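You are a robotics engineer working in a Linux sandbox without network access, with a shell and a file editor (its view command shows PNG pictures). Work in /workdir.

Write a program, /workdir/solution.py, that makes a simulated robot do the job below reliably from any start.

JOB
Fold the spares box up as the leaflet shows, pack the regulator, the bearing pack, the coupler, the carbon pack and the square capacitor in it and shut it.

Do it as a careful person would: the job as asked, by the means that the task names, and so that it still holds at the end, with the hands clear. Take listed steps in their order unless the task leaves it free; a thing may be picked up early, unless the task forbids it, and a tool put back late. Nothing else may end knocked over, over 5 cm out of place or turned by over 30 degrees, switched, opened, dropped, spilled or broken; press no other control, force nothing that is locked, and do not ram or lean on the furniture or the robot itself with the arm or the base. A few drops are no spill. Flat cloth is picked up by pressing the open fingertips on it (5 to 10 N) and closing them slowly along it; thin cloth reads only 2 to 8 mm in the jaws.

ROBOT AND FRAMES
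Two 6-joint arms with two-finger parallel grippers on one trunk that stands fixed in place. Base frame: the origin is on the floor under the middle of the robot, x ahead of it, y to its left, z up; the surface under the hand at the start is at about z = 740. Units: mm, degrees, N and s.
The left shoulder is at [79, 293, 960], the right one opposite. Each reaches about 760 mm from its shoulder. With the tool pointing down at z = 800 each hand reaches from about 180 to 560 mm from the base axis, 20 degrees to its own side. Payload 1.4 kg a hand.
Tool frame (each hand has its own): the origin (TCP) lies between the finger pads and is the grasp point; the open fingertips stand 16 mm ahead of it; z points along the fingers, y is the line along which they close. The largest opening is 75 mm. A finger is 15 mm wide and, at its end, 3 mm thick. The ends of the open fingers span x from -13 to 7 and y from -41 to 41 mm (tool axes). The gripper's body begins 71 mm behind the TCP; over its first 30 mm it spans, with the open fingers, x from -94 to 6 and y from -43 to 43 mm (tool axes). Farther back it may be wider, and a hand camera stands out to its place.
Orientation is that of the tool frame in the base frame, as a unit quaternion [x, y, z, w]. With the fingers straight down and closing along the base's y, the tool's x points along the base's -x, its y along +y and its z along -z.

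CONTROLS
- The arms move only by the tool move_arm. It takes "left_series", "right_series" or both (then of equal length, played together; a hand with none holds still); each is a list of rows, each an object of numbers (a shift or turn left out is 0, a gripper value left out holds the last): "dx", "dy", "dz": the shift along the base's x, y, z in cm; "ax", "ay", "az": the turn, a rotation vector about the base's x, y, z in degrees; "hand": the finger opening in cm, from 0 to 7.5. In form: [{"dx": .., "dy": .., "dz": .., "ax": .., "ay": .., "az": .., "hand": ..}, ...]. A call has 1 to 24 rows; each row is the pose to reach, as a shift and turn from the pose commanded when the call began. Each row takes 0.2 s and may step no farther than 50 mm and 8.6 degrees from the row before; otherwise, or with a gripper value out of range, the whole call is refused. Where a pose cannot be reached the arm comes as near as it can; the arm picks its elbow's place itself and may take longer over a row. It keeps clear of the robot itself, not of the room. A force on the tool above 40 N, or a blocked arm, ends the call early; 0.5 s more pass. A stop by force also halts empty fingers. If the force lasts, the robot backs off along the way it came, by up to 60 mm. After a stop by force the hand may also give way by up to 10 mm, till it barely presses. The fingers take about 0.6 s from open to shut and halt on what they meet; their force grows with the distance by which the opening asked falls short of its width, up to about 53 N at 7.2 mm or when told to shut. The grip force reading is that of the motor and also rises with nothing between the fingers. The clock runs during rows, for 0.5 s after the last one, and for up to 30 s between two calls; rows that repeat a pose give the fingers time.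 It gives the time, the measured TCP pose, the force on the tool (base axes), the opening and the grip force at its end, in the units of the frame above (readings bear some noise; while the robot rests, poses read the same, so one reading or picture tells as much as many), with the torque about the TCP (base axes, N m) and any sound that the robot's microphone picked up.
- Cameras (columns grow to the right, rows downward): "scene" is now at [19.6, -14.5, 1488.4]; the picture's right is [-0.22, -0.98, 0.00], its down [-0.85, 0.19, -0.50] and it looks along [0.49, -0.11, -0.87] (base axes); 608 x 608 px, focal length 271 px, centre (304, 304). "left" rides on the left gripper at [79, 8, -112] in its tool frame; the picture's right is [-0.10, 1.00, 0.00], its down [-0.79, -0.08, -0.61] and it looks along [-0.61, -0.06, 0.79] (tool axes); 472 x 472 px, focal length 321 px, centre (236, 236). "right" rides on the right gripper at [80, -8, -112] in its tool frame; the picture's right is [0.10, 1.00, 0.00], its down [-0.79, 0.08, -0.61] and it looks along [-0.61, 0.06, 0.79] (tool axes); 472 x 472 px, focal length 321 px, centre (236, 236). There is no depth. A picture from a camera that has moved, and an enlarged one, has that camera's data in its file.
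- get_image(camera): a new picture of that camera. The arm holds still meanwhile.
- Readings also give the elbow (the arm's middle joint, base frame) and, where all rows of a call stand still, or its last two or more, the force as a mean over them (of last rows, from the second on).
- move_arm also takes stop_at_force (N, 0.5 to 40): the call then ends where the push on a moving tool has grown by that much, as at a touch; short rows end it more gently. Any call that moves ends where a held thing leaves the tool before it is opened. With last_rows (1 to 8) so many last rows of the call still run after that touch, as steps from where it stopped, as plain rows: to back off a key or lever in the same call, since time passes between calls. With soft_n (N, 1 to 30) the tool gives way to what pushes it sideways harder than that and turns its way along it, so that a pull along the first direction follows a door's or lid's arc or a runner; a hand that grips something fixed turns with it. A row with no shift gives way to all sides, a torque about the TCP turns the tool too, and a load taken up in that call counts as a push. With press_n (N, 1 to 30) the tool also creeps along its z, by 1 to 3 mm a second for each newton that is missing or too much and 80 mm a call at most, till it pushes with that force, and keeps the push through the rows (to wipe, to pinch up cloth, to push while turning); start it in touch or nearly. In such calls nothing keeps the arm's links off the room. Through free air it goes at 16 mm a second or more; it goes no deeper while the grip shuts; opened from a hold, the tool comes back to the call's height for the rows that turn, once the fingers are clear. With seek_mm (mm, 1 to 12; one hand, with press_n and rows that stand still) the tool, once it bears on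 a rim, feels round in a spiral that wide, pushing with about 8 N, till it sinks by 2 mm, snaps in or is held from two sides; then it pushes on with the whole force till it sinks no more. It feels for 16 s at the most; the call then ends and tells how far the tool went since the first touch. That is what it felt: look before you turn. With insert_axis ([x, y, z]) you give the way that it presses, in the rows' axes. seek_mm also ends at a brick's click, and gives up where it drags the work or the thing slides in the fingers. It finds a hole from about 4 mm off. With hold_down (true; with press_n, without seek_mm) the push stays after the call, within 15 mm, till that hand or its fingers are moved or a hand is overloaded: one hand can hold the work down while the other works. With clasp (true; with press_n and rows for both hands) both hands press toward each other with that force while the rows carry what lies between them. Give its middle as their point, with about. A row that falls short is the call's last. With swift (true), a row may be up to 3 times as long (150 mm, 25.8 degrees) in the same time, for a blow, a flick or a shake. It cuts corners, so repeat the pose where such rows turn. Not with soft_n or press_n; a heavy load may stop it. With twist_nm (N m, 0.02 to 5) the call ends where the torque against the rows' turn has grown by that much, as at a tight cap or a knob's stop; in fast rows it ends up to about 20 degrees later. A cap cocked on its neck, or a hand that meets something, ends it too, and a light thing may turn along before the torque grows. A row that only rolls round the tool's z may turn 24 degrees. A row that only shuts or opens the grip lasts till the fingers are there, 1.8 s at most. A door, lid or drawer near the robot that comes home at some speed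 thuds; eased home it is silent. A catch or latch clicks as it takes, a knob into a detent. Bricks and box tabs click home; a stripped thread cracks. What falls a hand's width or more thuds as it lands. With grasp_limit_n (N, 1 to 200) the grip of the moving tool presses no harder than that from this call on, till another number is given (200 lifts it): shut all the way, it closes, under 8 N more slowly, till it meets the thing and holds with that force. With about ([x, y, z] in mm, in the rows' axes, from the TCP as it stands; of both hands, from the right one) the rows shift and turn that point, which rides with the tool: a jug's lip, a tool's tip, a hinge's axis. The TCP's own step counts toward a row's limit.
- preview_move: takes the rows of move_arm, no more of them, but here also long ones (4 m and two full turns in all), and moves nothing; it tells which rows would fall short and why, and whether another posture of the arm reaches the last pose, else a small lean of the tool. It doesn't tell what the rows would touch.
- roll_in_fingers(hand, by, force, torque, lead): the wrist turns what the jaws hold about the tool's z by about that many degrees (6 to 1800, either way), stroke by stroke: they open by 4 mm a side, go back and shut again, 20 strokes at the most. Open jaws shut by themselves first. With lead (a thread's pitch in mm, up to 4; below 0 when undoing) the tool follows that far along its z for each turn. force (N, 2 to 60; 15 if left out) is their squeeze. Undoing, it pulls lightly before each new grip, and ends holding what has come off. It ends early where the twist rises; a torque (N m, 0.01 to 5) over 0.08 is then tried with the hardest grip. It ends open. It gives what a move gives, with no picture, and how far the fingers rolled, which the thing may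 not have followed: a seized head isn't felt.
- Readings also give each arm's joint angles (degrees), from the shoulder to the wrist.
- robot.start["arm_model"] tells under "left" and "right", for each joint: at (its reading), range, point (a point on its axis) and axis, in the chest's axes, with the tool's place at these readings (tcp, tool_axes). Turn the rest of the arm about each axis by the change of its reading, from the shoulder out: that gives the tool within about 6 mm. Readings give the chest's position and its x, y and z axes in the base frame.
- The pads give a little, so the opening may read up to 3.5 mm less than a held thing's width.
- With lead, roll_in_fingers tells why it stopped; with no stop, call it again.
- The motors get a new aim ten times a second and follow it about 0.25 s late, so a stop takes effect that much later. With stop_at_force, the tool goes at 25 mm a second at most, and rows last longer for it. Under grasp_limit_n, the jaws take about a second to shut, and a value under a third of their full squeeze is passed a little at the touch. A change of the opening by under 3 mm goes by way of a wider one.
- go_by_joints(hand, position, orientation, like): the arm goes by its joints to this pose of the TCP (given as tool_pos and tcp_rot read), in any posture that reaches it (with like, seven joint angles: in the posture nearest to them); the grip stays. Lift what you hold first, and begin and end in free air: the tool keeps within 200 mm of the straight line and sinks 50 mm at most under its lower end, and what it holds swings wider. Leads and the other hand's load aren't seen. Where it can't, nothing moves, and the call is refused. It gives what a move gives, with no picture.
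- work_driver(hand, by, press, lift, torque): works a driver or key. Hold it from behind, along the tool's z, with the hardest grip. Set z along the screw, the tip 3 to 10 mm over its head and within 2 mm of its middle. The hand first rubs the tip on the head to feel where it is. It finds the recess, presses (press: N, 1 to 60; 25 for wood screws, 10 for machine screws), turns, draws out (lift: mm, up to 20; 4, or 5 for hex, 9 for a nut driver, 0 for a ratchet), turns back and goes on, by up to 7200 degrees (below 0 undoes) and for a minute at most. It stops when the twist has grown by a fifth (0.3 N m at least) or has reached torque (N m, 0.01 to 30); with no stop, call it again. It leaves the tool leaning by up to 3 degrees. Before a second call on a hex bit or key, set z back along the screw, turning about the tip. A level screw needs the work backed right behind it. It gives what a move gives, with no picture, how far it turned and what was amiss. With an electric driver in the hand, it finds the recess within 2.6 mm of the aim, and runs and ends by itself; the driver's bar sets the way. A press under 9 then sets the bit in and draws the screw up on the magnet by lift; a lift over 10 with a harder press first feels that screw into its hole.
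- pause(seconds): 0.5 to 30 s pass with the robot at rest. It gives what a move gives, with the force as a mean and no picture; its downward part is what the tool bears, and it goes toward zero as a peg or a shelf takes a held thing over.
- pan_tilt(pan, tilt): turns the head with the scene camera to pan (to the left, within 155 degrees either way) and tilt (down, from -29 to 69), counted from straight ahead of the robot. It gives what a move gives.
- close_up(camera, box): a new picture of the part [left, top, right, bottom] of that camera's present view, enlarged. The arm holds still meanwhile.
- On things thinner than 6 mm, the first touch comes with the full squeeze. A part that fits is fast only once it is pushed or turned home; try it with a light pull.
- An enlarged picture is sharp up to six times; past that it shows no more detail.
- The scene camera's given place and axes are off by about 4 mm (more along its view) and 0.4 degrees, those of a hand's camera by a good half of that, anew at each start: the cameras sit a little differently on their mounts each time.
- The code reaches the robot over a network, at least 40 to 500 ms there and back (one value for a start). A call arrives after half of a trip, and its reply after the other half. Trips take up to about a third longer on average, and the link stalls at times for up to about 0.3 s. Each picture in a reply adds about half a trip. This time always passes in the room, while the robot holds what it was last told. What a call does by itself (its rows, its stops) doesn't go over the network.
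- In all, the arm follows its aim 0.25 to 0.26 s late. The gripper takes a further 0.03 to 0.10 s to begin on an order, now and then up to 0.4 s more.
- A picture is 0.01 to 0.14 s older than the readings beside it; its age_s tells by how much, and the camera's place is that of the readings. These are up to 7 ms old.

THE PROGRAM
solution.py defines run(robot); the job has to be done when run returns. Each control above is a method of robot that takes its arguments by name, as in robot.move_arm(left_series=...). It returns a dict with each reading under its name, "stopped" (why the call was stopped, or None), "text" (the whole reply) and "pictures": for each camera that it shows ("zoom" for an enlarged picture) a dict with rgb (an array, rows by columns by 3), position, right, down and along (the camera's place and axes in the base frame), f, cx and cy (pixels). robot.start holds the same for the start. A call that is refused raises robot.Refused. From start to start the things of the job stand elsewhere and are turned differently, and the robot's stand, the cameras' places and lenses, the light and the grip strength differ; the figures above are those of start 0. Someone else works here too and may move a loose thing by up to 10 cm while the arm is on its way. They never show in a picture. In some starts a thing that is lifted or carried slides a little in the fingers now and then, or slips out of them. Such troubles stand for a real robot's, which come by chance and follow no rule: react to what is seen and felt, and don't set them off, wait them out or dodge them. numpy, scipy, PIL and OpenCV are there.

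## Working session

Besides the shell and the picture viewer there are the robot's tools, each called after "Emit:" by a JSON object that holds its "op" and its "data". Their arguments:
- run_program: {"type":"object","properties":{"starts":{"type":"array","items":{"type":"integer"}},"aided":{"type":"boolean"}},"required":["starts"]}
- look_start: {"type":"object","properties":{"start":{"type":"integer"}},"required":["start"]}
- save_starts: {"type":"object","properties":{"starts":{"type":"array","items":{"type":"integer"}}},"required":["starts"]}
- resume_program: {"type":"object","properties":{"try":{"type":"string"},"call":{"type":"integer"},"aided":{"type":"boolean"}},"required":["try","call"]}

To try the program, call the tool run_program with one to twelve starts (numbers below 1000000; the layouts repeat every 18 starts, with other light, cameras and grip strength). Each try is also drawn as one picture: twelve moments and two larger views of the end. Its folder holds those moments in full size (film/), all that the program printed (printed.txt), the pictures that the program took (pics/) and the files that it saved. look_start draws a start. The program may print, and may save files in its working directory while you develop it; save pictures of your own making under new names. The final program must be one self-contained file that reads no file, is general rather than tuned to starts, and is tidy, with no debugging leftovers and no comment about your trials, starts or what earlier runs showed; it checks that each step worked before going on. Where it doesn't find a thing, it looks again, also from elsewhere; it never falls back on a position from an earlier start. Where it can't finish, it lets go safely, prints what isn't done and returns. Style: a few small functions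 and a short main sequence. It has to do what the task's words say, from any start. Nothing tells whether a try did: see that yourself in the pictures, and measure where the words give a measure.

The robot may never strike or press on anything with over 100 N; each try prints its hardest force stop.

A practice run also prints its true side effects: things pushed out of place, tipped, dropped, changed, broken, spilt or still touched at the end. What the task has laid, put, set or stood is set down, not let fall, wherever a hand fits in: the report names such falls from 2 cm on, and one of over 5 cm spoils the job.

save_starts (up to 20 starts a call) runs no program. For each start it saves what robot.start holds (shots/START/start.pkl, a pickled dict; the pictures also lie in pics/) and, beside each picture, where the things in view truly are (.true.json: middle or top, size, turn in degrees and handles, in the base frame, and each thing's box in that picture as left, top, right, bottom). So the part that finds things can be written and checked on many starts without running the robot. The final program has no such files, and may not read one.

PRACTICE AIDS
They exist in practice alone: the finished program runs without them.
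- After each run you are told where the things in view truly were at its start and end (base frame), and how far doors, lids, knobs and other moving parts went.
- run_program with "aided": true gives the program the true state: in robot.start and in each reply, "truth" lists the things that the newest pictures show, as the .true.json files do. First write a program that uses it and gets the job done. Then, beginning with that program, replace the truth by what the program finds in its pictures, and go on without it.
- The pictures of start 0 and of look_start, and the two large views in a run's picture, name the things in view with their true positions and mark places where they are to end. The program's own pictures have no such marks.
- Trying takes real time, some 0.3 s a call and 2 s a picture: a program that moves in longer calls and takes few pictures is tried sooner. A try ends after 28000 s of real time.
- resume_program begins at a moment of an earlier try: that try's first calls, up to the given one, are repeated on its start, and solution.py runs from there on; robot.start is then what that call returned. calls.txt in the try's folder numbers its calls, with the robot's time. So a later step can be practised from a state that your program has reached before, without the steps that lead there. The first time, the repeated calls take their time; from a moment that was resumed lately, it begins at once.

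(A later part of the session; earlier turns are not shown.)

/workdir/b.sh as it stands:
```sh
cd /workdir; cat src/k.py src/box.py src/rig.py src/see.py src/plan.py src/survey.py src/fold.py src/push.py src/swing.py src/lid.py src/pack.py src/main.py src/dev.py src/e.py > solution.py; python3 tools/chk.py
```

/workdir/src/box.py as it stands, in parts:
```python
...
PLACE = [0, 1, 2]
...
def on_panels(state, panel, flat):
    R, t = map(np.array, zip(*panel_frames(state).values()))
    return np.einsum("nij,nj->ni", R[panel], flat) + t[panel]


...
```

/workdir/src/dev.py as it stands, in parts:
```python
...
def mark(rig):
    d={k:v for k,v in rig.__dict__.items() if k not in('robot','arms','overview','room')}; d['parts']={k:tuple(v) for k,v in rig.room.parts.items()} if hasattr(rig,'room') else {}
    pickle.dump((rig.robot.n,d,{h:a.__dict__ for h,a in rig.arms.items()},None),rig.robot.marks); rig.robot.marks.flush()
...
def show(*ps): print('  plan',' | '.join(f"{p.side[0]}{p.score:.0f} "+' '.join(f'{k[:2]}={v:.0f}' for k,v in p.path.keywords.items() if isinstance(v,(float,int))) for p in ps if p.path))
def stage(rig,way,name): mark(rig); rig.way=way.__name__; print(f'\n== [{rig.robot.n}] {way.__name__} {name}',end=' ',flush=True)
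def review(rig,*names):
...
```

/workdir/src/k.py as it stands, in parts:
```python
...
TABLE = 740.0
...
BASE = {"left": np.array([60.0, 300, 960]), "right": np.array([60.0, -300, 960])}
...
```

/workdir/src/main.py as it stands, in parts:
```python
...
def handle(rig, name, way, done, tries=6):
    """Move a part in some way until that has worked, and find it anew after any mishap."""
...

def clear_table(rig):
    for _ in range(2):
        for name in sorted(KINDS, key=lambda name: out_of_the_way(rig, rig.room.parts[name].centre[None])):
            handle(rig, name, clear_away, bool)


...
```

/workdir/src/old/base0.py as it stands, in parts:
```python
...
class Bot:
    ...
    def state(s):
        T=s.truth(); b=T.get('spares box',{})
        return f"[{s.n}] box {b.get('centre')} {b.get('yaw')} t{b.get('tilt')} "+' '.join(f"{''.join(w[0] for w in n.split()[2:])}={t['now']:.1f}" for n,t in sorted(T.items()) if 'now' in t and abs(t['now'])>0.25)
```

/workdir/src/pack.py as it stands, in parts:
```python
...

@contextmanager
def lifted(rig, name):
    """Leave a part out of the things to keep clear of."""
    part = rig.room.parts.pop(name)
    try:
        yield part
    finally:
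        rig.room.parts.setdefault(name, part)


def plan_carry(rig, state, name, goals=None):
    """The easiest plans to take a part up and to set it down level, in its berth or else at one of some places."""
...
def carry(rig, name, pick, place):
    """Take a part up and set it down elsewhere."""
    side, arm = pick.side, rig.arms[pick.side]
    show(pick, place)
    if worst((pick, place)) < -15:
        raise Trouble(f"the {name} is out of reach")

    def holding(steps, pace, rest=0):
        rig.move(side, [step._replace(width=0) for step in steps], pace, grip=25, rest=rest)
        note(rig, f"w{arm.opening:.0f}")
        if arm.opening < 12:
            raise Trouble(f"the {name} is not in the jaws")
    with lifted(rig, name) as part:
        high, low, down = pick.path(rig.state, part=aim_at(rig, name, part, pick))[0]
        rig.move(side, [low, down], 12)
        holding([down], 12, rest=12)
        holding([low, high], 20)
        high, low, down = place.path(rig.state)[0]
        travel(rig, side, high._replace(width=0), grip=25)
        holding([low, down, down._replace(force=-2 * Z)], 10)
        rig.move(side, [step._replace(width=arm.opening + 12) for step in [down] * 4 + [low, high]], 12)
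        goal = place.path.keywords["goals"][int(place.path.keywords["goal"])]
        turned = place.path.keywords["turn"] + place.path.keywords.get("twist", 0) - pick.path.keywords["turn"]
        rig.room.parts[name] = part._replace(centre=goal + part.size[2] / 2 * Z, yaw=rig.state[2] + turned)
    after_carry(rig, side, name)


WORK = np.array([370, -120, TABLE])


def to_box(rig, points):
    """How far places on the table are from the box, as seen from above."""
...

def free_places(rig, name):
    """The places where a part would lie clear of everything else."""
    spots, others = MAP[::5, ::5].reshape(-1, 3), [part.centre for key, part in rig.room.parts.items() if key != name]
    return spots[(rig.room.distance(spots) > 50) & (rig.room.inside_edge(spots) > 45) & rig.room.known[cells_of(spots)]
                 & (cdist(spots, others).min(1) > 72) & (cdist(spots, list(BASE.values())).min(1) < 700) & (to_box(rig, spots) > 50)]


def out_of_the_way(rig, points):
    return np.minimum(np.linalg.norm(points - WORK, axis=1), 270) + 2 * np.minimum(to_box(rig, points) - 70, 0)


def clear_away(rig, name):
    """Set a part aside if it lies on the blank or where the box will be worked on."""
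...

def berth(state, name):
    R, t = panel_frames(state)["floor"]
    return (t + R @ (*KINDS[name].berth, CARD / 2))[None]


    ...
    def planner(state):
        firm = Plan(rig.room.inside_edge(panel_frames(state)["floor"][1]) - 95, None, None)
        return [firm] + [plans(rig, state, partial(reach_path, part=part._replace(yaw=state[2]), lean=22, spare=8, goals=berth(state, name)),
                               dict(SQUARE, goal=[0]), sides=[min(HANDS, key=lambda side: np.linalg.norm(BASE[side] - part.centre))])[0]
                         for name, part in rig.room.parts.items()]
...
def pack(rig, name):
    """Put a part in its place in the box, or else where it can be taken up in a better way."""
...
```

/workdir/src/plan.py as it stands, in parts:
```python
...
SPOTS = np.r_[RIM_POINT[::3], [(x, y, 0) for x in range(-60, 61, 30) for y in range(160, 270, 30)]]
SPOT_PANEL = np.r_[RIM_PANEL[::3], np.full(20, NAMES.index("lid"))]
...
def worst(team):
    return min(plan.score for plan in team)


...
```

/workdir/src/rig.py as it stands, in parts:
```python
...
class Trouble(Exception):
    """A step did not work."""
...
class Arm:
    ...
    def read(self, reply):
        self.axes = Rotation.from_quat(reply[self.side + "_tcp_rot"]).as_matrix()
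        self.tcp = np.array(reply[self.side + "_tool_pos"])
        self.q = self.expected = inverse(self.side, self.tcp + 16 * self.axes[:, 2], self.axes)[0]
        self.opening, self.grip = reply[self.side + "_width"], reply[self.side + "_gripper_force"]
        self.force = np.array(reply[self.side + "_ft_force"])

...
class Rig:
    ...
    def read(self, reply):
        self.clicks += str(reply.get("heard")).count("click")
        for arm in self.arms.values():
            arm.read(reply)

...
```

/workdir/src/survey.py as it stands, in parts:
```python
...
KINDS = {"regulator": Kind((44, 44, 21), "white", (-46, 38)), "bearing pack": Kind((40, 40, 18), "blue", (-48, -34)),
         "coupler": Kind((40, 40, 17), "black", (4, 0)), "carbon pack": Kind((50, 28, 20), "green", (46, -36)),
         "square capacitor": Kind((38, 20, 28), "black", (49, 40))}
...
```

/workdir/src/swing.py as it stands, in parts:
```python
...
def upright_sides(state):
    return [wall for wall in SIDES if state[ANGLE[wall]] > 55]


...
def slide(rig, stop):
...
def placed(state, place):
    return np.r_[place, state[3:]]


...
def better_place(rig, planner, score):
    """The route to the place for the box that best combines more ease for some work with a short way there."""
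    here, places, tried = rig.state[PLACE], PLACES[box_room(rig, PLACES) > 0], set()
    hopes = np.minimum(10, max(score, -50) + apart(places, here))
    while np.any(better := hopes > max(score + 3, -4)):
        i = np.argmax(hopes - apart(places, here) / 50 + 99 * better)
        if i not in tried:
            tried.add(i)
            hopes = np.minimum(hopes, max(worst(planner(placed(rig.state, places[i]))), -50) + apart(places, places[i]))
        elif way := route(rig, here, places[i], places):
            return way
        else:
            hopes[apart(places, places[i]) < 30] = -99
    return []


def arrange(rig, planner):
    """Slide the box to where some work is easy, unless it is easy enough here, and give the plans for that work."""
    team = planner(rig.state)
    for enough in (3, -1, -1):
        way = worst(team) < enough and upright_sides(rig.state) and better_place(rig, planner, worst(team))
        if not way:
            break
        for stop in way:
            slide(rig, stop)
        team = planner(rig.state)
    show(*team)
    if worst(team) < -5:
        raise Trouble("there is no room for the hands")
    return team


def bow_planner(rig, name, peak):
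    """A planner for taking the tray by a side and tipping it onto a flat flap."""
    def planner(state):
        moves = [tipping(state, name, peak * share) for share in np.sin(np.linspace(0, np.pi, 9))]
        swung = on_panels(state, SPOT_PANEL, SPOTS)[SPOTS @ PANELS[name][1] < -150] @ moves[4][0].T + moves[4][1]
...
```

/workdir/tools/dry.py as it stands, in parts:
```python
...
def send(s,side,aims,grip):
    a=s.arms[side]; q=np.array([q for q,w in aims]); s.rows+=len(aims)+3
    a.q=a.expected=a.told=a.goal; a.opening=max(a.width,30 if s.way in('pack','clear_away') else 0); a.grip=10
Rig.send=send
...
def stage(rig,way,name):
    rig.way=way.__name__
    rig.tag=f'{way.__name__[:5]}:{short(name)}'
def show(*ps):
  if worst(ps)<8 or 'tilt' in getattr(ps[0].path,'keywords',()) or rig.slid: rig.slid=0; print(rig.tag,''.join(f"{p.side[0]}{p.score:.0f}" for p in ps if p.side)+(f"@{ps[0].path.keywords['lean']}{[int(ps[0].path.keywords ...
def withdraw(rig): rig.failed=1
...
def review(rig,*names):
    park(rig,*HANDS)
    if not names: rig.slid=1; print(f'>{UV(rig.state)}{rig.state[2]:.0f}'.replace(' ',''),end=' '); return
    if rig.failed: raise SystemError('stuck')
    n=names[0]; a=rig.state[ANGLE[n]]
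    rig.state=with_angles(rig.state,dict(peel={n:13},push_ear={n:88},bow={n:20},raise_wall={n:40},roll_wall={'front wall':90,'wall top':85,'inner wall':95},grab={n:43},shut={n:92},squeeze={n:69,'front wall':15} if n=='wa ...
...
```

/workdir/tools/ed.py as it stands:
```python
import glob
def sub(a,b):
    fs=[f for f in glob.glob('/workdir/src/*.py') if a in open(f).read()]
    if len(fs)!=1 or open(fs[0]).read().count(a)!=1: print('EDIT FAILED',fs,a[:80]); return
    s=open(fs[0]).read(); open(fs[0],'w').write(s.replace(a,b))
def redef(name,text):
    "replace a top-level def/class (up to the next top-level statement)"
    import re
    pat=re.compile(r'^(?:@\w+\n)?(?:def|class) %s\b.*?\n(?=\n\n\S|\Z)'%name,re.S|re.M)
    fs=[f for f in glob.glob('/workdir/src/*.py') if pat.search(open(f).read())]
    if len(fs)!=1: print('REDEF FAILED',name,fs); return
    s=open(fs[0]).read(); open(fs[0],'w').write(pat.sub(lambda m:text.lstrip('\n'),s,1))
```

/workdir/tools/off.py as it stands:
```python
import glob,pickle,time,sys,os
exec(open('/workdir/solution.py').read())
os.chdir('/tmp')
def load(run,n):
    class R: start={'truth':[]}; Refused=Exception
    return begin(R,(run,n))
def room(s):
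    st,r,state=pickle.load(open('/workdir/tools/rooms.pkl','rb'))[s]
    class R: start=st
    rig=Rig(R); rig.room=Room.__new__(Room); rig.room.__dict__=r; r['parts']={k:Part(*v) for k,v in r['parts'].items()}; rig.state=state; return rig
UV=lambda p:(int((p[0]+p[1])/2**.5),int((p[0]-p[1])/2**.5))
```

```bash
cd /workdir; python3 - <<'E'
exec(open('/workdir/tools/ed.py').read())
redef('arrange','''
def arrange(rig, planner):
    """Slide the box to where some work is easy, unless it is easy enough here, and give the plans for that work."""
    team = planner(rig.state)
    for enough in (3, -1, -1, -1):
        if worst(team) >= enough:
            break
        way = better_place(rig, planner, worst(team))
        for stop in way:
            slide(rig, stop)
        if not way and worst(team) < -3:
            with ignoring(rig, *KINDS):
                way = better_place(rig, planner, worst(team))
            clear_table(rig, way)
        team = planner(rig.state)
    show(*team)
    if worst(team) < -8:
        raise Trouble("there is no room for the hands")
    return team
''')
sub("while np.any(better := hopes > max(score + 3, -4)):","while upright_sides(rig.state) and np.any(better := hopes > max(score + 3, -4)):")
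redef('lifted','''
@contextmanager
def ignoring(rig, *names):
    """Leave parts out of the things to keep clear of."""
    parts = rig.room.parts
    rig.room.parts = {name: part for name, part in parts.items() if name not in names}
    try:
        yield parts[names[0]]
    finally:
        rig.room.parts = parts
''')
s=open('src/pack.py').read().replace('lifted(rig','ignoring(rig'); open('src/pack.py','w').write(s)
sub('''        goal = place.path.keywords["goals"][int(place.path.keywords["goal"])]
        turned = place.path.keywords["turn"] + place.path.keywords.get("twist", 0) - pick.path.keywords["turn"]
        rig.room.parts[name] =''','''    goal = place.path.keywords["goals"][int(place.path.keywords["goal"])]
    turned = place.path.keywords["turn"] + place.path.keywords.get("twist", 0) - pick.path.keywords["turn"]
    rig.room.parts[name] =''')
sub('''WORK = np.array([370, -120, TABLE])


''','')
redef('to_box','''
def to_box(rig, points, stops=()):
    """How far spots on the table are from the box, seen from above, where it stands and on its way through some stops."""
    stops = np.array([rig.state[PLACE]] * 2 + list(stops))
    states = [placed(rig.state, place) for place in np.unique(np.linspace(stops[:-1], stops[1:], 5).reshape(-1, 3), axis=0)]
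    return np.min([cdist(points[:, :2], np.r_[on_panels(state, SPOT_PANEL, SPOTS), [state[PLACE]]][:, :2]).min(1) for state in states], 0)
''')
s=open('src/pack.py').read()
a=s.index('def out_of_the_way'); b=s.index('def berth')
s=s[:a]+'''def clear_away(rig, name, stops):
    """Set a part aside if it lies on the blank or in the way that the box is to take."""
    spots = np.r_[[rig.room.parts[name].centre], free_places(rig, name)]
    worth = (np.minimum(to_box(rig, spots, stops), 65) + 2 * np.minimum(to_box(rig, spots), 65)
             - np.linalg.norm(spots - spots[0], axis=1) / 25 - np.maximum(to_shoulders(spots).min(1), 640) / 6)
    spots = spots[np.argsort(-worth)[:min(60, np.sum(worth > worth[0] + 15))]]
    for first in range(0, len(spots), 5):
        team = plan_carry(rig, rig.state, name, spots[first:first + 5])
        if worst(team) > -2:
            return carry(rig, name, *team)


'''+s[b:]
s=s.replace('''def free_places''','''def to_shoulders(spots):
    return cdist(spots, list(BASE.values()))


def free_places''').replace("cdist(spots, list(BASE.values())).m","to_shoulders(spots).m")
open('src/pack.py','w').write(s)
redef('clear_table','''
def clear_table(rig, stops=((380, -110, 115), (380, -110, 175))):
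    for name in 2 * sorted(set(KINDS) - set(rig.packed), key=lambda name: to_box(rig, rig.room.parts[name].centre[None])):
        handle(rig, name, partial(clear_away, stops=stops), bool)
''')
sub("def stage(rig,way,name): mark(rig);","def stage(rig,way,name): way=getattr(way,'func',way); mark(rig);")
s=open('tools/dry.py').read()
s=s.replace("    rig.way=way.__name__\n","    way=getattr(way,'func',way)\n    if way.__name__!='clear_away': rig.way=way.__name__\n").replace("30 if s.way in('pack','clear_away') else 0","30 if grip==25 and len(s.room.parts)<5 else 0")
s=s.replace("if rig.way in('pack','clear_away') else","if ps[0].path and 'spare' in ps[0].path.keywords else")
s=s.replace("if worst(ps)<8 or 'tilt' in getattr(ps[0].path,'keywords',()) or rig.slid:","if worst(ps)<3 or 'tilt' in getattr(ps[0].path,'keywords',()):").replace("""print(f'>{UV(rig.state)}{rig.state[2]:.0f}'.replace(' ',''),end=' ')""","""print(f'>{rig.state[2]:.0f}',end='')""")
open('tools/dry.py','w').write(s)
E
sh b.sh; export OMP_NUM_THREADS=1; (timeout 575 python3 tools/dry.py 0 2 4 6 8 10 12 14 16 > /tmp/d1.txt 2>&1 &) ; timeout 575 python3 tools/dry.py 7 1 3 5 9 11 13 15 17 > /tmp/d2.txt 2>&1; cat /tmp/d1.txt /tmp/d2.txt
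```

```text
## 0 clear:sc l20l20@12 >35>5>15>-25>-25>5pack:r r16r20@43 pack:cp l12l20@43[40, 0, 10] cpu 45 sim 1037
## 2 clear:c r20r16@30 clear:bp r17r20@30 >55>5>5>25>-25>-15>-15>-5pack:cp l1l8@22 pack:sc r13r20@43[32, 0, 10] >-5!!shut l free14 slack-7 cpu 61 sim 1121
## 4 clear:bp l20l12@30 clear:cp r20r16@36 clear:sc l20l20@22 clear:r l20l20@12 clear:r l20l20@12 >135>115>45>25>5>5>25>-25>-15>-15>-5pack:c l9l20@43[0, 0, 10] cpu 60 sim 1215
## 6 clear:r l13l12@22[0, -20, 10] clear:sc r18r7@22 clear:cp l15l20@22 clear:bp r19r20@22 >145>125>45>15>25>-25>-15>-15>-5pack:r r10r20@43[-16, -20, 0] pack:c r13r20@55[0, -20, 10] >-5!!shut l free14 slack-7 cpu 65 sim 1210
## 8 clear:bp r20r8@22 clear:r l20l13@12 >115>45>25>5>25>-25>-25>65pack:sc r12r20@48[0, 20, 10] >25cpu 39 sim 1092
## 10 clear:cp r20r16@36 clear:sc l20l20@12 clear:r l20l10@36 clear:c l20l10@36 >155>115>35>15>35>-25>-15>-5pack:r l2l8@36 pack:bp r7r20@48[-16, -20, 10] cpu 57 sim 1147
## 12 clear:cp l18l20@22 >165>195>145>155>145>175>205>205pack:r r10r20@55[24, 20, 0] pack:c r14r20@55[0, 20, 10] pack:sc l19l20@43 >185cpu 54 sim 1162
## 14 clear:sc r20r20@30 clear:bp l20l18@30 clear:r r20r16@36 >125>45>5>5>5>-15>35>25>15>-5>-5pack:bp l2l9@30 pack:c l0l9@22 pack:cp r17r20@52 >5cpu 62 sim 1197
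## 16 clear:r l20l20@12 >55>35>25>25>15>5>15>45>35>35>25>45pack:sc r7r13@55[0, 0, 10] >15cpu 58 sim 1153
## 7 clear:cp r20r15@30 clear:sc r20r9@30 clear:c r20r16@36 clear:bp l12l19@30[32, 0, 10] >135>135>105>45>85>135>25>95>85>55>-5>-5pack:bp l-1l9@22 >5>35shut:l l0r14r16l17 cpu 90 sim 1229
## 1 >215>235>225>225>235>235>215>205>155>165pack:r l5l-0@-15 pack:c l9l20@43[0, 0, 10] pack:cp l12l18@43[24, 0, 10] cpu 47 sim 1110
## 3 clear:c l20l20@12 clear:r r20r20@30 >145>55>35>35>55>95>75>25>35>35>25>-5>-5pack:cp r-9r20@55[-24, 20, 10] cpu 54 sim 1194
## 5 clear:bp r20r10@30 clear:r l20l20@12 clear:cp l20l20@30 >125>45>15>5>5>15>-25>-15>-5pack:sc l10l20@43[32, 20, 10] >-5cpu 62 sim 1137
## 9 clear:c l13l20@22[0, 20, 10] clear:bp l16l20@30 >145>155>135>105>35>-5>5>25>-25>-15>-5pack:r r16r20@43 pack:bp l12l20@12[8, 20, 0] pack:cp l-4l20@55[-40, 20, 10] pack:sc l13l20@43[-16, 20, 5] >-5cpu 70 sim 1249
## 11 clear:r r17r20@30 clear:cp r20r19@36 >145>115>145>165>175>205>135>155>175pack:c l12l20@52[0, 20, 10] cpu 58 sim 1110
## 13 clear:sc r20r20@30 clear:cp l20l15@36 clear:r l20l13@30 >115>115>45>25>15>25>-25>-15>-25>-5pack:r l2l9@22 pack:bp r8r20@36[-16, 20, 10] pack:c r10r20@52[0, 0, 10] >-5!!shut l free14 slack-7 cpu 54 sim 1187
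## 15 clear:c r20r20@36 clear:bp l20l20@22 clear:cp l12l12@12[0, 20, 0] >135>145>165>215>135>175>205>145>165>175pack:r l12l20@48[-8, 20, 10] pack:sc r14r20@55[-8, 20, 5] cpu 77 sim 1172
## 17 clear:sc l20l20@12 clear:bp l20l16@22 clear:c r20r20@30 
```

```bash
cd /workdir
ls runs | tail -3; ls runs/$(ls runs | tail -1)
```

```text
071_start16
071_start17
071_start9
calls.txt
film
film.png
log.jsonl
marks.pkl
pics
printed.txt
room.pkl
solution.py
```

Emit:
{"op": "run_program", "data": {"starts": [11,12,0], "aided": true}}

```text
start 11: the program ran to its end; ended at 246 s after 126 calls; force stops 0; side effects: none; picture: runs/072_start11/film.png
truly, at the start (base frame, mm): spares box middle [426.0, -128.0, 741.0], turned 157.0 degrees; regulator middle [594.0, -36.0, 758.0], turned -60.0 degrees; spares box inside top [426.0, -130.0, 743.0], turned 157.0 degrees; bearing pack middle [527.0, 163.0, 749.0], turned 126.0 degrees; coupler middle [687.0, 18.0, 750.0], turned -49.0 degrees; carbon pack middle [639.0, -129.0, 750.0], turned 124.0 degrees; square capacitor middle [619.0, 102.0, 757.0], turned -25.0 degrees; spares box right back ear middle [279.0, -180.0, 741.0], turned to 0.0 degrees (shut 90.0, open 0.0); spares box right side middle [320.0, -83.0, 741.0], turned to -0.0 degrees (shut 90.0, open 0.0); spares box back wall middle [385.0, -226.0, 741.0], turned to -0.0 degrees (shut 90.0, open 0.0); spares box right front ear middle [362.0, 16.0, 741.0], turned to -0.0 degrees (shut 90.0, open 0.0); spares box right lid wing middle [248.0, -280.0, 741.0], turned to 0.0 degrees (shut 90.0, open 0.0); spares box lid middle [346.0, -318.0, 741.0], turned to 0.0 degrees (shut 90.0, open 0.0); spares box front wall middle [468.0, -31.0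, 741.0], turned to -0.0 degrees (shut 90.0, open 0.0); spares box left back ear middle [492.0, -270.0, 741.0], turned to 0.0 degrees (shut 90.0, open 0.0); spares box wall top middle [478.0, -6.0, 741.0], turned to 0.0 degrees (shut 90.0, open 0.0)
truly, at the end (base frame, mm): spares box middle [426.0, -130.0, 741.0], turned 157.0 degrees; regulator middle [607.0, -217.0, 756.0], turned -104.0 degrees; spares box inside top [425.0, -132.0, 743.0], turned 157.0 degrees; bearing pack middle [527.0, 163.0, 749.0], turned 126.0 degrees; coupler middle [687.0, 18.0, 750.0], turned -49.0 degrees; carbon pack middle [655.0, -168.0, 750.0], turned 112.0 degrees; square capacitor middle [619.0, 102.0, 757.0], turned -25.0 degrees; spares box lid flap middle [306.0, -408.0, 741.0], turned to 0.0 degrees (shut 90.0, open 0.0); yellow pole coil middle [137.0, -580.0, 755.0], turned -140.0 degrees; red pole coil middle [199.0, -643.0, 755.0], turned -144.0 degrees; spares box right lid wing middle [246.0, -280.0, 742.0], turned to 0.0 degrees (shut 90.0, open 0.0); spares box lid middle [344.0, -319.0, 742.0], turned to -0.0 degrees (shut 90.0, open 0.0); blue pole coil middle [82.0, -635.0, 755.0], turned -129.0 degrees; red pole coil middle [144.0, -698.0, 755.0], turned -127.0 degrees; yellow pole coil middle [261.0, -705.0, 755.0], turned -135.0 degrees; spares box left lid wing middle [440.0, -364.0, 742.0], turned to 0.0 degrees (shut 90.0, open 0.0)
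truly, parts that move: spares box right back ear turns from 90 (shut) to 0 (open) degrees: 0 at the start, 0 to 0 on the way, 0 at the end; spares box right side turns from 90 (shut) to 0 (open) degrees: -0 at the start, -0 to 0.1 on the way, 0.1 at the end; spares box back wall turns from 90 (shut) to 0 (open) degrees: -0 at the start, -0 to 0.2 on the way, 0 at the end; spares box right front ear turns from 90 (shut) to 0 (open) degrees: -0 at the start, -0 to -0 on the way, 0 at the end; spares box right lid wing turns from 90 (shut) to 0 (open) degrees: 0 at the start, 0 to 0 on the way, 0 at the end; spares box lid turns from 90 (shut) to 0 (open) degrees: 0 at the start, -0.1 to 0 on the way, -0 at the end; spares box front wall turns from 90 (shut) to 0 (open) degrees: -0 at the start, -0 to 0.4 on the way, 0.3 at the end; spares box left back ear turns from 90 (shut) to 0 (open) degrees: 0 at the start, 0 to 0.1 on the way, 0.1 at the end
END Trouble('the left side does not stay folded') [('run', 1711), ('fold_sides', 1593), ('fold', 1552)] cpu 14

start 12: the program ran to its end; ended at 194 s after 104 calls; force stops 0; side effects: none; picture: runs/072_start12/film.png
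truly, at the start (base frame, mm): spares box middle [421.0, -156.0, 741.0], turned 153.0 degrees; regulator middle [669.0, -109.0, 756.0], turned -48.0 degrees; spares box inside top [420.0, -157.0, 743.0], turned 153.0 degrees; bearing pack middle [592.0, 174.0, 749.0], turned 11.0 degrees; coupler middle [712.0, -67.0, 750.0], turned 134.0 degrees; carbon pack middle [556.0, 54.0, 750.0], turned 9.0 degrees; square capacitor middle [629.0, 18.0, 757.0], turned -178.0 degrees; spares box back wall middle [373.0, -250.0, 741.0], turned to -0.0 degrees (shut 90.0, open 0.0); spares box left back ear middle [476.0, -302.0, 741.0], turned to 0.0 degrees (shut 90.0, open 0.0); spares box lid middle [327.0, -339.0, 741.0], turned to 0.0 degrees (shut 90.0, open 0.0); spares box right back ear middle [270.0, -197.0, 741.0], turned to 0.0 degrees (shut 90.0, open 0.0); spares box left side middle [524.0, -209.0, 741.0], turned to 0.0 degrees (shut 90.0, open 0.0); spares box right side middle [318.0, -103.0, 741.0], turned to 0.0 degrees (shut 90.0, open 0.0); spares box left lid wing middle [419.0, -390.0, 741.0], turned to 0.0 degrees (shut 90.0, open 0.0); spares box right lid wing middle [232.0, -294.0, 741.0], turned to 0.0 degrees (shut 90.0, open 0.0); spares box front wall middle [469.0, -62.0, 741.0], turned to -0.0 degrees (shut 90.0, open 0.0)
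truly, at the end (base frame, mm): spares box middle [437.0, -161.0, 741.0], turned 152.0 degrees; regulator middle [669.0, -109.0, 756.0], turned -48.0 degrees; spares box inside top [436.0, -162.0, 743.0], turned 152.0 degrees; bearing pack middle [592.0, 174.0, 749.0], turned 11.0 degrees; coupler middle [712.0, -67.0, 750.0], turned 134.0 degrees; carbon pack middle [560.0, 101.0, 750.0], turned -8.0 degrees; square capacitor middle [629.0, 18.0, 757.0], turned -178.0 degrees; yellow pole coil middle [207.0, -580.0, 755.0], turned -140.0 degrees; spares box lid flap middle [294.0, -427.0, 741.0], turned to 0.0 degrees (shut 90.0, open 0.0); spares box right lid wing middle [245.0, -296.0, 742.0], turned to -0.0 degrees (shut 90.0, open 0.0); blue pole coil middle [152.0, -635.0, 755.0], turned -129.0 degrees; spares box lid middle [340.0, -343.0, 742.0], turned to -0.0 degrees (shut 90.0, open 0.0); red pole coil middle [270.0, -643.0, 755.0], turned -144.0 degrees; red pole coil middle [214.0, -698.0, 755.0], turned -127.0 degrees; spares box left lid wing middle [431.0, -395.0, 742.0], turned to 0.1 degrees (shut 90.0, open 0.0)
truly, parts that move: spares box back wall turns from 90 (shut) to 0 (open) degrees: -0 at the start, -0 to 0.1 on the way, 0 at the end; spares box left back ear turns from 90 (shut) to 0 (open) degrees: 0 at the start, 0 to 0.1 on the way, 0.1 at the end; spares box lid turns from 90 (shut) to 0 (open) degrees: 0 at the start, 0 to 0 on the way, -0 at the end; spares box right back ear turns from 90 (shut) to 0 (open) degrees: 0 at the start, 0 to 0 on the way, 0 at the end; spares box left side turns from 90 (shut) to 0 (open) degrees: 0 at the start, 0 to 5.7 on the way, 0.2 at the end; spares box right side turns from 90 (shut) to 0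 (open) degrees: 0 at the start, 0 to 0.1 on the way, 0.1 at the end; spares box left lid wing turns from 90 (shut) to 0 (open) degrees: 0 at the start, 0 to 0.1 on the way, 0.1 at the end; spares box right lid wing turns from 90 (shut) to 0 (open) degrees: 0 at the start, 0 to 0 on the way, -0 at the end
END Trouble('the left side does not stay folded') [('run', 1711), ('fold_sides', 1593), ('fold', 1552)] cpu 13

start 0: the program ran to its end; ended at 201 s after 102 calls; force stops 0; side effects: none; picture: runs/072_start0/film.png
truly, at the start (base frame, mm): spares box middle [326.0, -203.0, 741.0], turned 116.0 degrees; regulator middle [687.0, -154.0, 756.0], turned 138.0 degrees; spares box inside top [325.0, -204.0, 743.0], turned 116.0 degrees; bearing pack middle [620.0, 15.0, 749.0], turned 155.0 degrees; coupler middle [550.0, 172.0, 750.0], turned -149.0 degrees; carbon pack middle [649.0, 89.0, 750.0], turned 154.0 degrees; square capacitor middle [391.0, 28.0, 757.0], turned -9.0 degrees; spares box front wall middle [421.0, -156.0, 741.0], turned to -0.0 degrees (shut 90.0, open 0.0); spares box left side middle [378.0, -306.0, 741.0], turned to 0.0 degrees (shut 90.0, open 0.0); spares box wall top middle [445.0, -143.0, 741.0], turned to -0.0 degrees (shut 90.0, open 0.0); spares box left front ear middle [474.0, -258.0, 741.0], turned to -0.0 degrees (shut 90.0, open 0.0); spares box back wall middle [231.0, -250.0, 741.0], turned to -0.0 degrees (shut 90.0, open 0.0); spares box inner wall middle [469.0, -131.0, 741.0], turned to 0.0 degrees (shut 90.0, open 0.0); spares box right side middle [275.0, -99.0, 741.0], turned to 0.0 degrees (shut 90.0, open 0.0); spares box left back ear middle [283.0, -353.0, 741.0], turned to 0.0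 degrees (shut 90.0, open 0.0); spares box right front ear middle [371.0, -52.0, 741.0], turned to -0.0 degrees (shut 90.0, open 0.0)
truly, at the end (base frame, mm): spares box middle [297.0, -162.0, 741.0], turned 122.0 degrees; regulator middle [687.0, -154.0, 756.0], turned 138.0 degrees; spares box inside top [296.0, -163.0, 743.0], turned 122.0 degrees; bearing pack middle [620.0, 15.0, 749.0], turned 155.0 degrees; coupler middle [550.0, 172.0, 750.0], turned -149.0 degrees; carbon pack middle [649.0, 89.0, 750.0], turned 154.0 degrees; square capacitor middle [481.0, 141.0, 757.0], turned -7.0 degrees; spares box left lid wing middle [174.0, -362.0, 742.0], turned to 0.1 degrees (shut 90.0, open 0.0); spares box left back ear middle [262.0, -304.0, 763.0], turned to 0.1 degrees (shut 90.0, open 0.0); yellow pole coil middle [137.0, -580.0, 755.0], turned -140.0 degrees; red pole coil middle [199.0, -643.0, 755.0], turned -144.0 degrees; spares box lid middle [122.0, -270.0, 742.0], turned to -0.1 degrees (shut 90.0, open 0.0); blue pole coil middle [81.0, -635.0, 755.0], turned -129.0 degrees; spares box left side middle [351.0, -249.0, 763.0], turned to 62.6 degrees (shut 90.0, open 0.0); leaflet middle [545.0, -468.0, 873.0], turned -117.0 degrees; spares box back wall middle [207.0, -217.0, 742.0], turned to 0.0 degrees (shut 90.0, open 0.0)
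truly, parts that move: spares box front wall turns from 90 (shut) to 0 (open) degrees: -0 at the start, -0 to 0.3 on the way, 0.3 at the end; spares box left side turns from 90 (shut) to 0 (open) degrees: 0 at the start, 0 to 124.6 on the way, 62.6 at the end; spares box wall top turns from 90 (shut) to 0 (open) degrees: -0 at the start, -0.1 to -0 on the way, -0.1 at the end; spares box left front ear turns from 90 (shut) to 0 (open) degrees: -0 at the start, -0 to -0 on the way, -0 at the end; spares box back wall turns from 90 (shut) to 0 (open) degrees: -0 at the start, -0 to 0.1 on the way, 0 at the end; spares box inner wall turns from 90 (shut) to 0 (open) degrees: 0 at the start, 0 to 0 on the way, -0 at the end; spares box right side turns from 90 (shut) to 0 (open) degrees: 0 at the start, 0 to 0.3 on the way, 0.3 at the end; spares box left back ear turns from 90 (shut) to 0 (open) degrees: 0 at the start, 0 to 0.1 on the way, 0.1 at the end
END Trouble('the left side does not stay folded') [('run', 1711), ('fold_sides', 1594), ('fold', 1552)] cpu 15
```

```bash
cd /workdir; for s in 11 12 0; do echo "#### $s"; cat runs/072_start$s/dbg.txt | tr '\n' ' ' | sed 's/==/\n/g; s/  */ /g' | grep -v "clear_away [a-z ]*$" | cut -c1-420; done
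```

```text
#### 11
squ 0.81 [7 6 1]; squ 0.60 [ 68 -80 23]; squ 0.25 [-486 -668 13]; car 0.82 [5 4 0]; cou 0.71 [ 9 4 -41]; cou 0.46 [-52 92 -41]; cou 0.35 [-58 95 -41]; cou 0.36 [-68 88 -41]; bea 0.81 [7 6 0]; reg 0.64 [8 4 2]; reg 0.38 [ 338 -220 34]; reg 0.37 [ 342 -212 -26]; reg 0.37 [ 322 -213 34]; reg 0.35 [ 350 -219 -44]; reg 0.39 [ 194 -159 14]; reg 0.33 [ 187 -157 18]; 
 [21] clear_away regulator plan r10 le=30 sp=30 tu=0 tw=0 ti=20 sh=10 | r20 le=30 sp=8 ti=20 tu=180 go=2 hand reg 0.68 [ 4 10 -2]; hand reg 0.70 [ 6 10 -2]; w48 ; w46 ; w46 ; hand reg 0.66 [5 2 0]; 
 [34] clear_away carbon pack plan r20 le=36 sp=30 tu=270 tw=0 ti=0 sh=0 | r19 le=36 sp=8 ti=0 tu=225 go=0 hand car 0.73 [2 6 0]; hand car 0.72 [3 5 0]; w49 ; w49 ; w49 ; hand car 0.70 [5 2 0]; 
 [48] peel left side plan r20 al=0 fl=180 sk=21 2.5:72/0 ; 1.5:70/9 ; 1.1:66/3 ; 0.4:65/13 ; 65/13 ; 64/9 ; 52/0 ; 50/0 ; 46/0 ; 46/0 ; [66] RESULT box [427, -129, 157] 
 [66] peel left side plan r20 al=0 fl=180 sk=21 2.5:74/0 ; 1.5:70/3 ; 0.9:67/9 ; 0.5:62/2 ; -0.4:62/13 ; 62/12 ; 61/10 ; 60/8 ; 52/5 ; 46/4 ; 45/4 ; [87] RESULT box [424, -129, 157] 
 [87] peel left side plan r20 al=0 fl=180 sk=21 2.5:71/0 ; 1.5:69/1 ; 0.6:67/10 ; 66/7 ; 63/7 ; 61/7 ; 57/6 ; 53/4 ; 51/0 ; [104] RESULT box [425, -130, 157] 
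 [104] peel left side plan r20 al=0 fl=180 sk=21 2.5:71/0 ; 1.5:68/1 ; 0.5:66/0 ; -0.5:64/8 ; -0.9:60/5 ; -1.4:56/4 ; -2.0:53/5 ; 47/9 ; 47/6 ; 45/7 ; 42/9 ; 42/8 ; 41/7 ; [126] RESULT box [426, -130, 157] END Trouble('the left side does not stay folded') [('run', 1711), ('fold_sides', 1593), ('fold', 1552)] 
#### 12
squ 0.73 [ 7 1 -2]; squ 0.60 [ 84 -84 0]; squ 0.26 [-425 -601 -6]; squ 0.25 [-426 -600 -10]; car 0.68 [ 6 2 -1]; cou 0.65 [ 10 0 -44]; cou 0.40 [-84 84 -44]; cou 0.39 [-84 84 -44]; bea 0.81 [6 4 1]; reg 0.57 [10 0 2]; reg 0.38 [ 90 -200 -2]; reg 0.38 [ 232 -284 26]; reg 0.38 [ 232 -284 26]; reg 0.36 [ 240 -288 26]; 
 [21] clear_away carbon pack plan l16 le=22 sp=30 tu=0 tw=-8 ti=20 sh=0 | l20 le=22 sp=8 ti=20 tu=180 go=1 hand car 0.63 [-2 -4 -1]; hand car 0.69 [ 0 -4 -1]; w28 ; w28 ; w27 ; hand car 0.58 [-3 -2 0]; 
 [33] peel left side plan r20 al=0 fl=180 sk=21 2.5:71/0 ; 1.5:69/4 ; 1.0:66/3 ; 0.4:64/11 ; 64/9 ; 58/0 ; 52/0 ; 52/0 ; 48/0 ; 48/0 ; [52] RESULT box [425, -157, 153] 
 [52] peel left side plan r20 al=0 fl=180 sk=21 2.5:71/0 ; 1.5:68/0 ; 0.5:67/10 ; 67/9 ; 55/0 ; 55/0 ; 55/0 ; 51/0 ; 51/0 ; [70] RESULT box [429, -158, 152] 
 [70] peel left side plan r20 al=0 fl=180 sk=21 2.5:72/0 ; 1.5:70/6 ; 1.1:67/4 ; 0.5:64/11 ; 64/10 ; 62/0 ; 52/0 ; 52/0 ; 49/0 ; 49/0 ; [87] RESULT box [433, -159, 152] 
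 [87] peel left side plan r20 al=0 fl=180 sk=21 2.5:74/0 ; 1.5:69/3 ; 0.9:67/10 ; 67/8 ; 55/0 ; 55/0 ; 55/0 ; 52/0 ; 52/0 ; [104] RESULT box [437, -161, 152] END Trouble('the left side does not stay folded') [('run', 1711), ('fold_sides', 1593), ('fold', 1552)] 
#### 0
squ 0.74 [2 6 1]; squ 0.56 [156 148 23]; squ 0.36 [ 256 -288 -15]; car 0.81 [5 6 2]; cou 0.70 [ 5 7 -31]; cou 0.37 [-163 -140 -31]; cou 0.38 [-163 -140 -31]; bea 0.82 [ 5 7 -1]; reg 0.59 [6 6 0]; reg 0.45 [ 12 -166 20]; reg 0.44 [ 12 -167 16]; reg 0.45 [ 12 -166 20]; reg 0.44 [ 12 -167 16]; 
 [21] clear_away square capacitor plan l20 le=12 sp=30 tu=90 tw=0 ti=0 sh=0 | l20 le=12 sp=8 ti=0 tu=150 go=0 hand squ 0.80 [-4 -2 5]; hand squ 0.80 [-4 0 5]; w37 ; w37 ; w37 ; hand squ 0.83 [-4 3 3]; 
 [33] peel left side plan r20 al=0 fl=180 sk=-21 2.5:72/2 ; 1.6:70/5 ; 1.2:66/4 ; 0.6:64/9 ; 0.2:61/11 ; 61/11 ; 61/9 ; 60/9 ; 60/10 ; 58/9 ; 56/6 ; [51] RESULT box [327, -205, 116] ls=16 
 [51] squeeze left side plan r20 pe=146 al=0 fl=180 sk=0 [56] sq w48 g0 F[ 4 -4 -14] at[-92 -2 16] dp[-1 -3 -5] box [321, -195, 117] ls=22 [60] RESULT box [321, -194, 117] 
 [60] squeeze left side plan r20 pe=146 al=0 fl=180 sk=0 [65] sq w48 g0 F[ 5 -5 -13] at[-90 -3 16] dp[-2 -3 -3] box [315, -185, 119] ls=54 [69] RESULT box [315, -185, 119] ls=24 
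 [69] squeeze left side plan r20 pe=146 al=0 fl=180 sk=0 [74] sq w46 g0 F[ 7 -4 -13] at[-89 -1 16] dp[-2 -4 -3] box [308, -176, 120] ls=60 [78] RESULT box [308, -176, 120] ls=27 
 [78] squeeze left side plan r20 pe=146 al=0 fl=180 sk=0 [82] sq w44 g0 F[ 6 -5 -13] at[-86 0 16] dp[-4 -3 -2] box [301, -167, 121] ls=71 [86] RESULT box [301, -167, 121] ls=33 
 [86] squeeze left side plan r20 pe=146 al=0 fl=180 sk=0 [90] sq w34 g0 F[ 6 -5 -14] at[-79 0 13] dp[-3 -2 -2] box [299, -164, 121] ls=103 [94] RESULT box [299, -164, 121] ls=50 
 [94] squeeze left side plan r19 pe=146 al=-25 fl=180 sk=0 [98] sq w23 g2 F[ -1 6 -11] at[-68 -24 9] dp[-4 -1 -1] box [297, -162, 122] ls=125 [102] RESULT box [297, -162, 122] ls=63 END Trouble('the left side does not stay folded') [('run', 1711), ('fold_sides', 1594), ('fold', 1552)] 
```

```bash
cd /workdir; cat tools/l.py; cat tools/force.py | head -40; ls src/old src/old/*/; for r in 019 020 021 036; do ls -d runs/$r*; tail -n 14 runs/$r*/printed.txt | cut -c1-170; done
```

```text
import sys,json,glob,numpy as np
a=sys.argv[1:]; run=glob.glob(f'/workdir/runs/{a[0]}*')[0]
for l in open(run+'/log.jsonl'):
    d=json.loads(l)
    if int(a[1])<=d['n']<=int(a[2]):
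        print(d['n'],d['call'],d.get('clock'),*[[int(v) for v in d[h+k]] for h in a[3:] for k in('_tool_pos','_ft_force') if h+k in d],' '.join(''.join(w[0] for w in t['name'][11:].split())+f"={t['now']:.1f}" for t in sorted(d.get('truth',[]),key=lambda t:t['name']) if abs(t.get('now',0))>1.5))
import sys,glob
for f in('base0','kin','mot1'): exec(open(f'src/{f}.py').read())
run=sorted(glob.glob(f'runs/{sys.argv[1]}*'))[-1]; h=sys.argv[2]; a,bb=int(sys.argv[3]),int(sys.argv[4])
L=[json.loads(l) for l in open(run+'/log.jsonl')]; prev=None
for d in L:
    if 'left_tool_pos' not in d: continue
    q=np.delete(d[h+'_joint angles'],2)
    if a<=d['n']<=bb:
        T={t['name']:t for t in d['truth']}; B=rot(Z,T['spares box']['yaw'])
        qc=ik(h,*map(np.array,d['cmd'][h]),q)[0]; p,R,J,P=fk(h,q); band=np.array(d['band'][h])*load(P)
        dq=q-prev; s=np.clip(dq/0.2,-1,1); e=qc-q-(band[0]+(band[1]-band[0])*(s+1)/2)
        sd=np.radians(0.25+(1-abs(s))*band[1])*KP
        Jt=(J[:3]+np.cross(J[3:].T,R@TIP).T)/1000
        A=Jt.T/sd[:,None]; F=np.linalg.lstsq(A,np.radians(e)*KP/sd,rcond=None)[0]
        print(d['n'],'dq',dq,'e',e,'F',B.T@F,'res',round(np.linalg.norm(A@F-np.radians(e)*KP/sd),1),'read',-B.T@d[h+'_ft_force'],[t['now'] for t in T.values() if abs(t.get('now',0))>.4])
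    prev=q
src/old:
base0.py
ctx6
e1.py
e2.py
e3.py
e4.py
e5.py
fold.py
kin.py
mot1.py
plan.py
push.py

src/old/ctx6/:
box.py
dev.py
e.py
e0.py
e_roll.py
e_shut.py
e_tuck.py
fold.py
k.py
lid.py
pack.py
plan.py
push.py
rig.py
see.py
survey.py
swing.py
runs/019_start12
[25] goal 90 0 w2.1 F[-8. -6.  3.] dp[-5.9  3.1  2.6] box [441, -160, 742] 153.0 t0 rs=88
[28]   free  box [439, -158, 742] 154.0 t0 rs=43
20 right right side -25 1 0
[33] goal 90 20 w1.8 F[-8. -4.  5.] dp[-5.6  2.1  5.8] box [449, -162, 741] 154.0 t0 rs=89
[36]   free  box [445, -159, 742] 155.0 t0 rs=48
20 right right side 0 1 0
[40] goal 110 0 w2.1 F[-8. -2.  5.] dp[-6.2  1.2  7.2] box [458, -161, 742] 154.0 t0 rs=108
[43]   free  box [453, -159, 742] 155.0 t0 rs=57
20 right right side 0 1 -13
[47] goal 130 0 w1.8 F[-8. -1.  8.] dp[-4.7 -4.9 18.3] box [462, -153, 741] 153.0 t0 rs=122
[50]   free  box [448, -149, 741] 155.0 t0 rs=65
19 right right side 50 1 -6
[55] goal 130 20 w2.1 F[-9. -1.  5.] dp[-5.2  0.6  6.2] box [455, -151, 743] 154.0 t1 rs=129
[58]   free  box [440, -150, 741] 155.0 t0 rs=77
runs/020_start12
[31] [1.4 3.4 0. ] cmdw 26 w26.0 F[ 7.  2. 22.] dp[ 5.1 -0.8  3.8] box [414, -151, 741] 153.0 t0 rbe=-9 rfe=-9 rs=139
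[34]       box [414, -151, 741] 153.0 t0 rs=83
20 right left side 25 -1 0
[38] [2.9 1.4 0. ] cmdw 54 w55.1 F[ 7. -3. 20.] dp[-1.7  1.7 -1.6] box [415, -152, 741] 153.0 t0 ls=32 rs=83
[40]       box [415, -152, 741] 153.0 t0 ls=10 rs=83
20 right left side 0 -1 0
[44] [3.5 1.4 0. ] cmdw 50 w55.6 F[ 6. -2. 21.] dp[ 0.9  2.  -1.3] box [415, -152, 741] 153.0 t0 ls=70 rs=83
[46]       box [409, -149, 741] 153.0 t0 ls=32 rs=83
20 right left side 0 -1 0
[50] [2.  2.6 0. ] cmdw 36 w35.6 F[ 3. -2. 25.] dp[ 3.5  0.4 -3.1] box [410, -149, 741] 153.0 t0 ls=112 rs=83
[53]       box [410, -149, 741] 153.0 t0 ls=66 rs=83
20 right left side 0 -1 0
[57] [3.8 2.8 0. ] cmdw 27 w27.3 F[-2. -3. 24.] dp[-6.2  1.7 -0.8] box [410, -149, 741] 153.0 t0 lbe=-12 lfe=-12 ls=141 rs=83
[60]       box [410, -149, 741] 153.0 t0 ls=84 rs=83
runs/021_start12
left [18. 20.] {'side': 'left', 'name': 'right front ear', 'peak': 128, 'roll': 100, 'follow': 0, 'lean': 0} [-50.  45. 743.] [  0.   0. -10.]
[67] right front ear w0.0 F[10.  1.  1.] dp[ 31.5 -21.    0.1] box [410, -151, 743] 154.0 t1 fw=-3 iw=2 ls=84 rfe=13 rs=109
the left arm was stopped: t joints allow a turn about the tool's z of: [0.0, -20.0]
chest position: [-0.4, 0.4, 960.1]
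chest axes: [[1.0, 0.0, 0.0003], [0.0, 1.0, -0.0003], [-0.0003, 0.0003, 1.0]]
head pan, tilt: [-18.0, 63.5]
runs/036_start12
right 20 along=0 flip=180 skew=0
miss -0.1 2.5:72/0 1.5:70/8 1.1:69/17 | 10°68.4/15 2°64.5/0 N 16.5
right 12 along=0 flip=180 skew=20
miss 1.1 2.5:71/0 1.5:69/6 1.0:67/7 0.6:65/14 | 11°65.0/12 19°64.2/9 19°64.0/7 19°64.0/7 19°64.0/7 19°63.7/7 19°63.7/7 19°63.7/7 19°63.7/6 19°63.7/7 19°63.7/6 19°63.7/6 1
right 12 along=0 flip=180 skew=-20
miss 0.4 2.5:72/0 1.5:70/7 1.1:66/4 0.5:64/13 | 9°64.2/10 16°63.7/8 16°63.7/8 16°63.7/8 17°63.4/8 17°63.4/7 17°63.4/7 17°63.4/7 17°63.4/7 17°63.4/6 17°63.4/8 17°63.4/7 16
right -6 along=0 flip=180 skew=33
miss 0.5 2.5:71/0 1.5:69/7 1.1:68/13 | 8°67.1/9 16°66.6/5 17°66.6/5 17°66.6/5 17°66.6/6 16°66.6/5 16°66.6/5 16°66.3/5 16°66.3/5 16°66.3/5 16°66.3/5 16°66.3/5 16°66.3/4 16
right 7 along=0 flip=180 skew=-33
miss -0.3 2.5:72/0 1.5:70/6 1.1:67/5 0.6:63/7 0.2:61/10 -0.2:58/10 -0.6:55/11 | 8°54.3/11 15°54.1/9 15°53.8/9 15°53.8/8 15°53.8/8 15°53.8/8 15°53.8/8 15°53.8/8 15°53.8/8 
```

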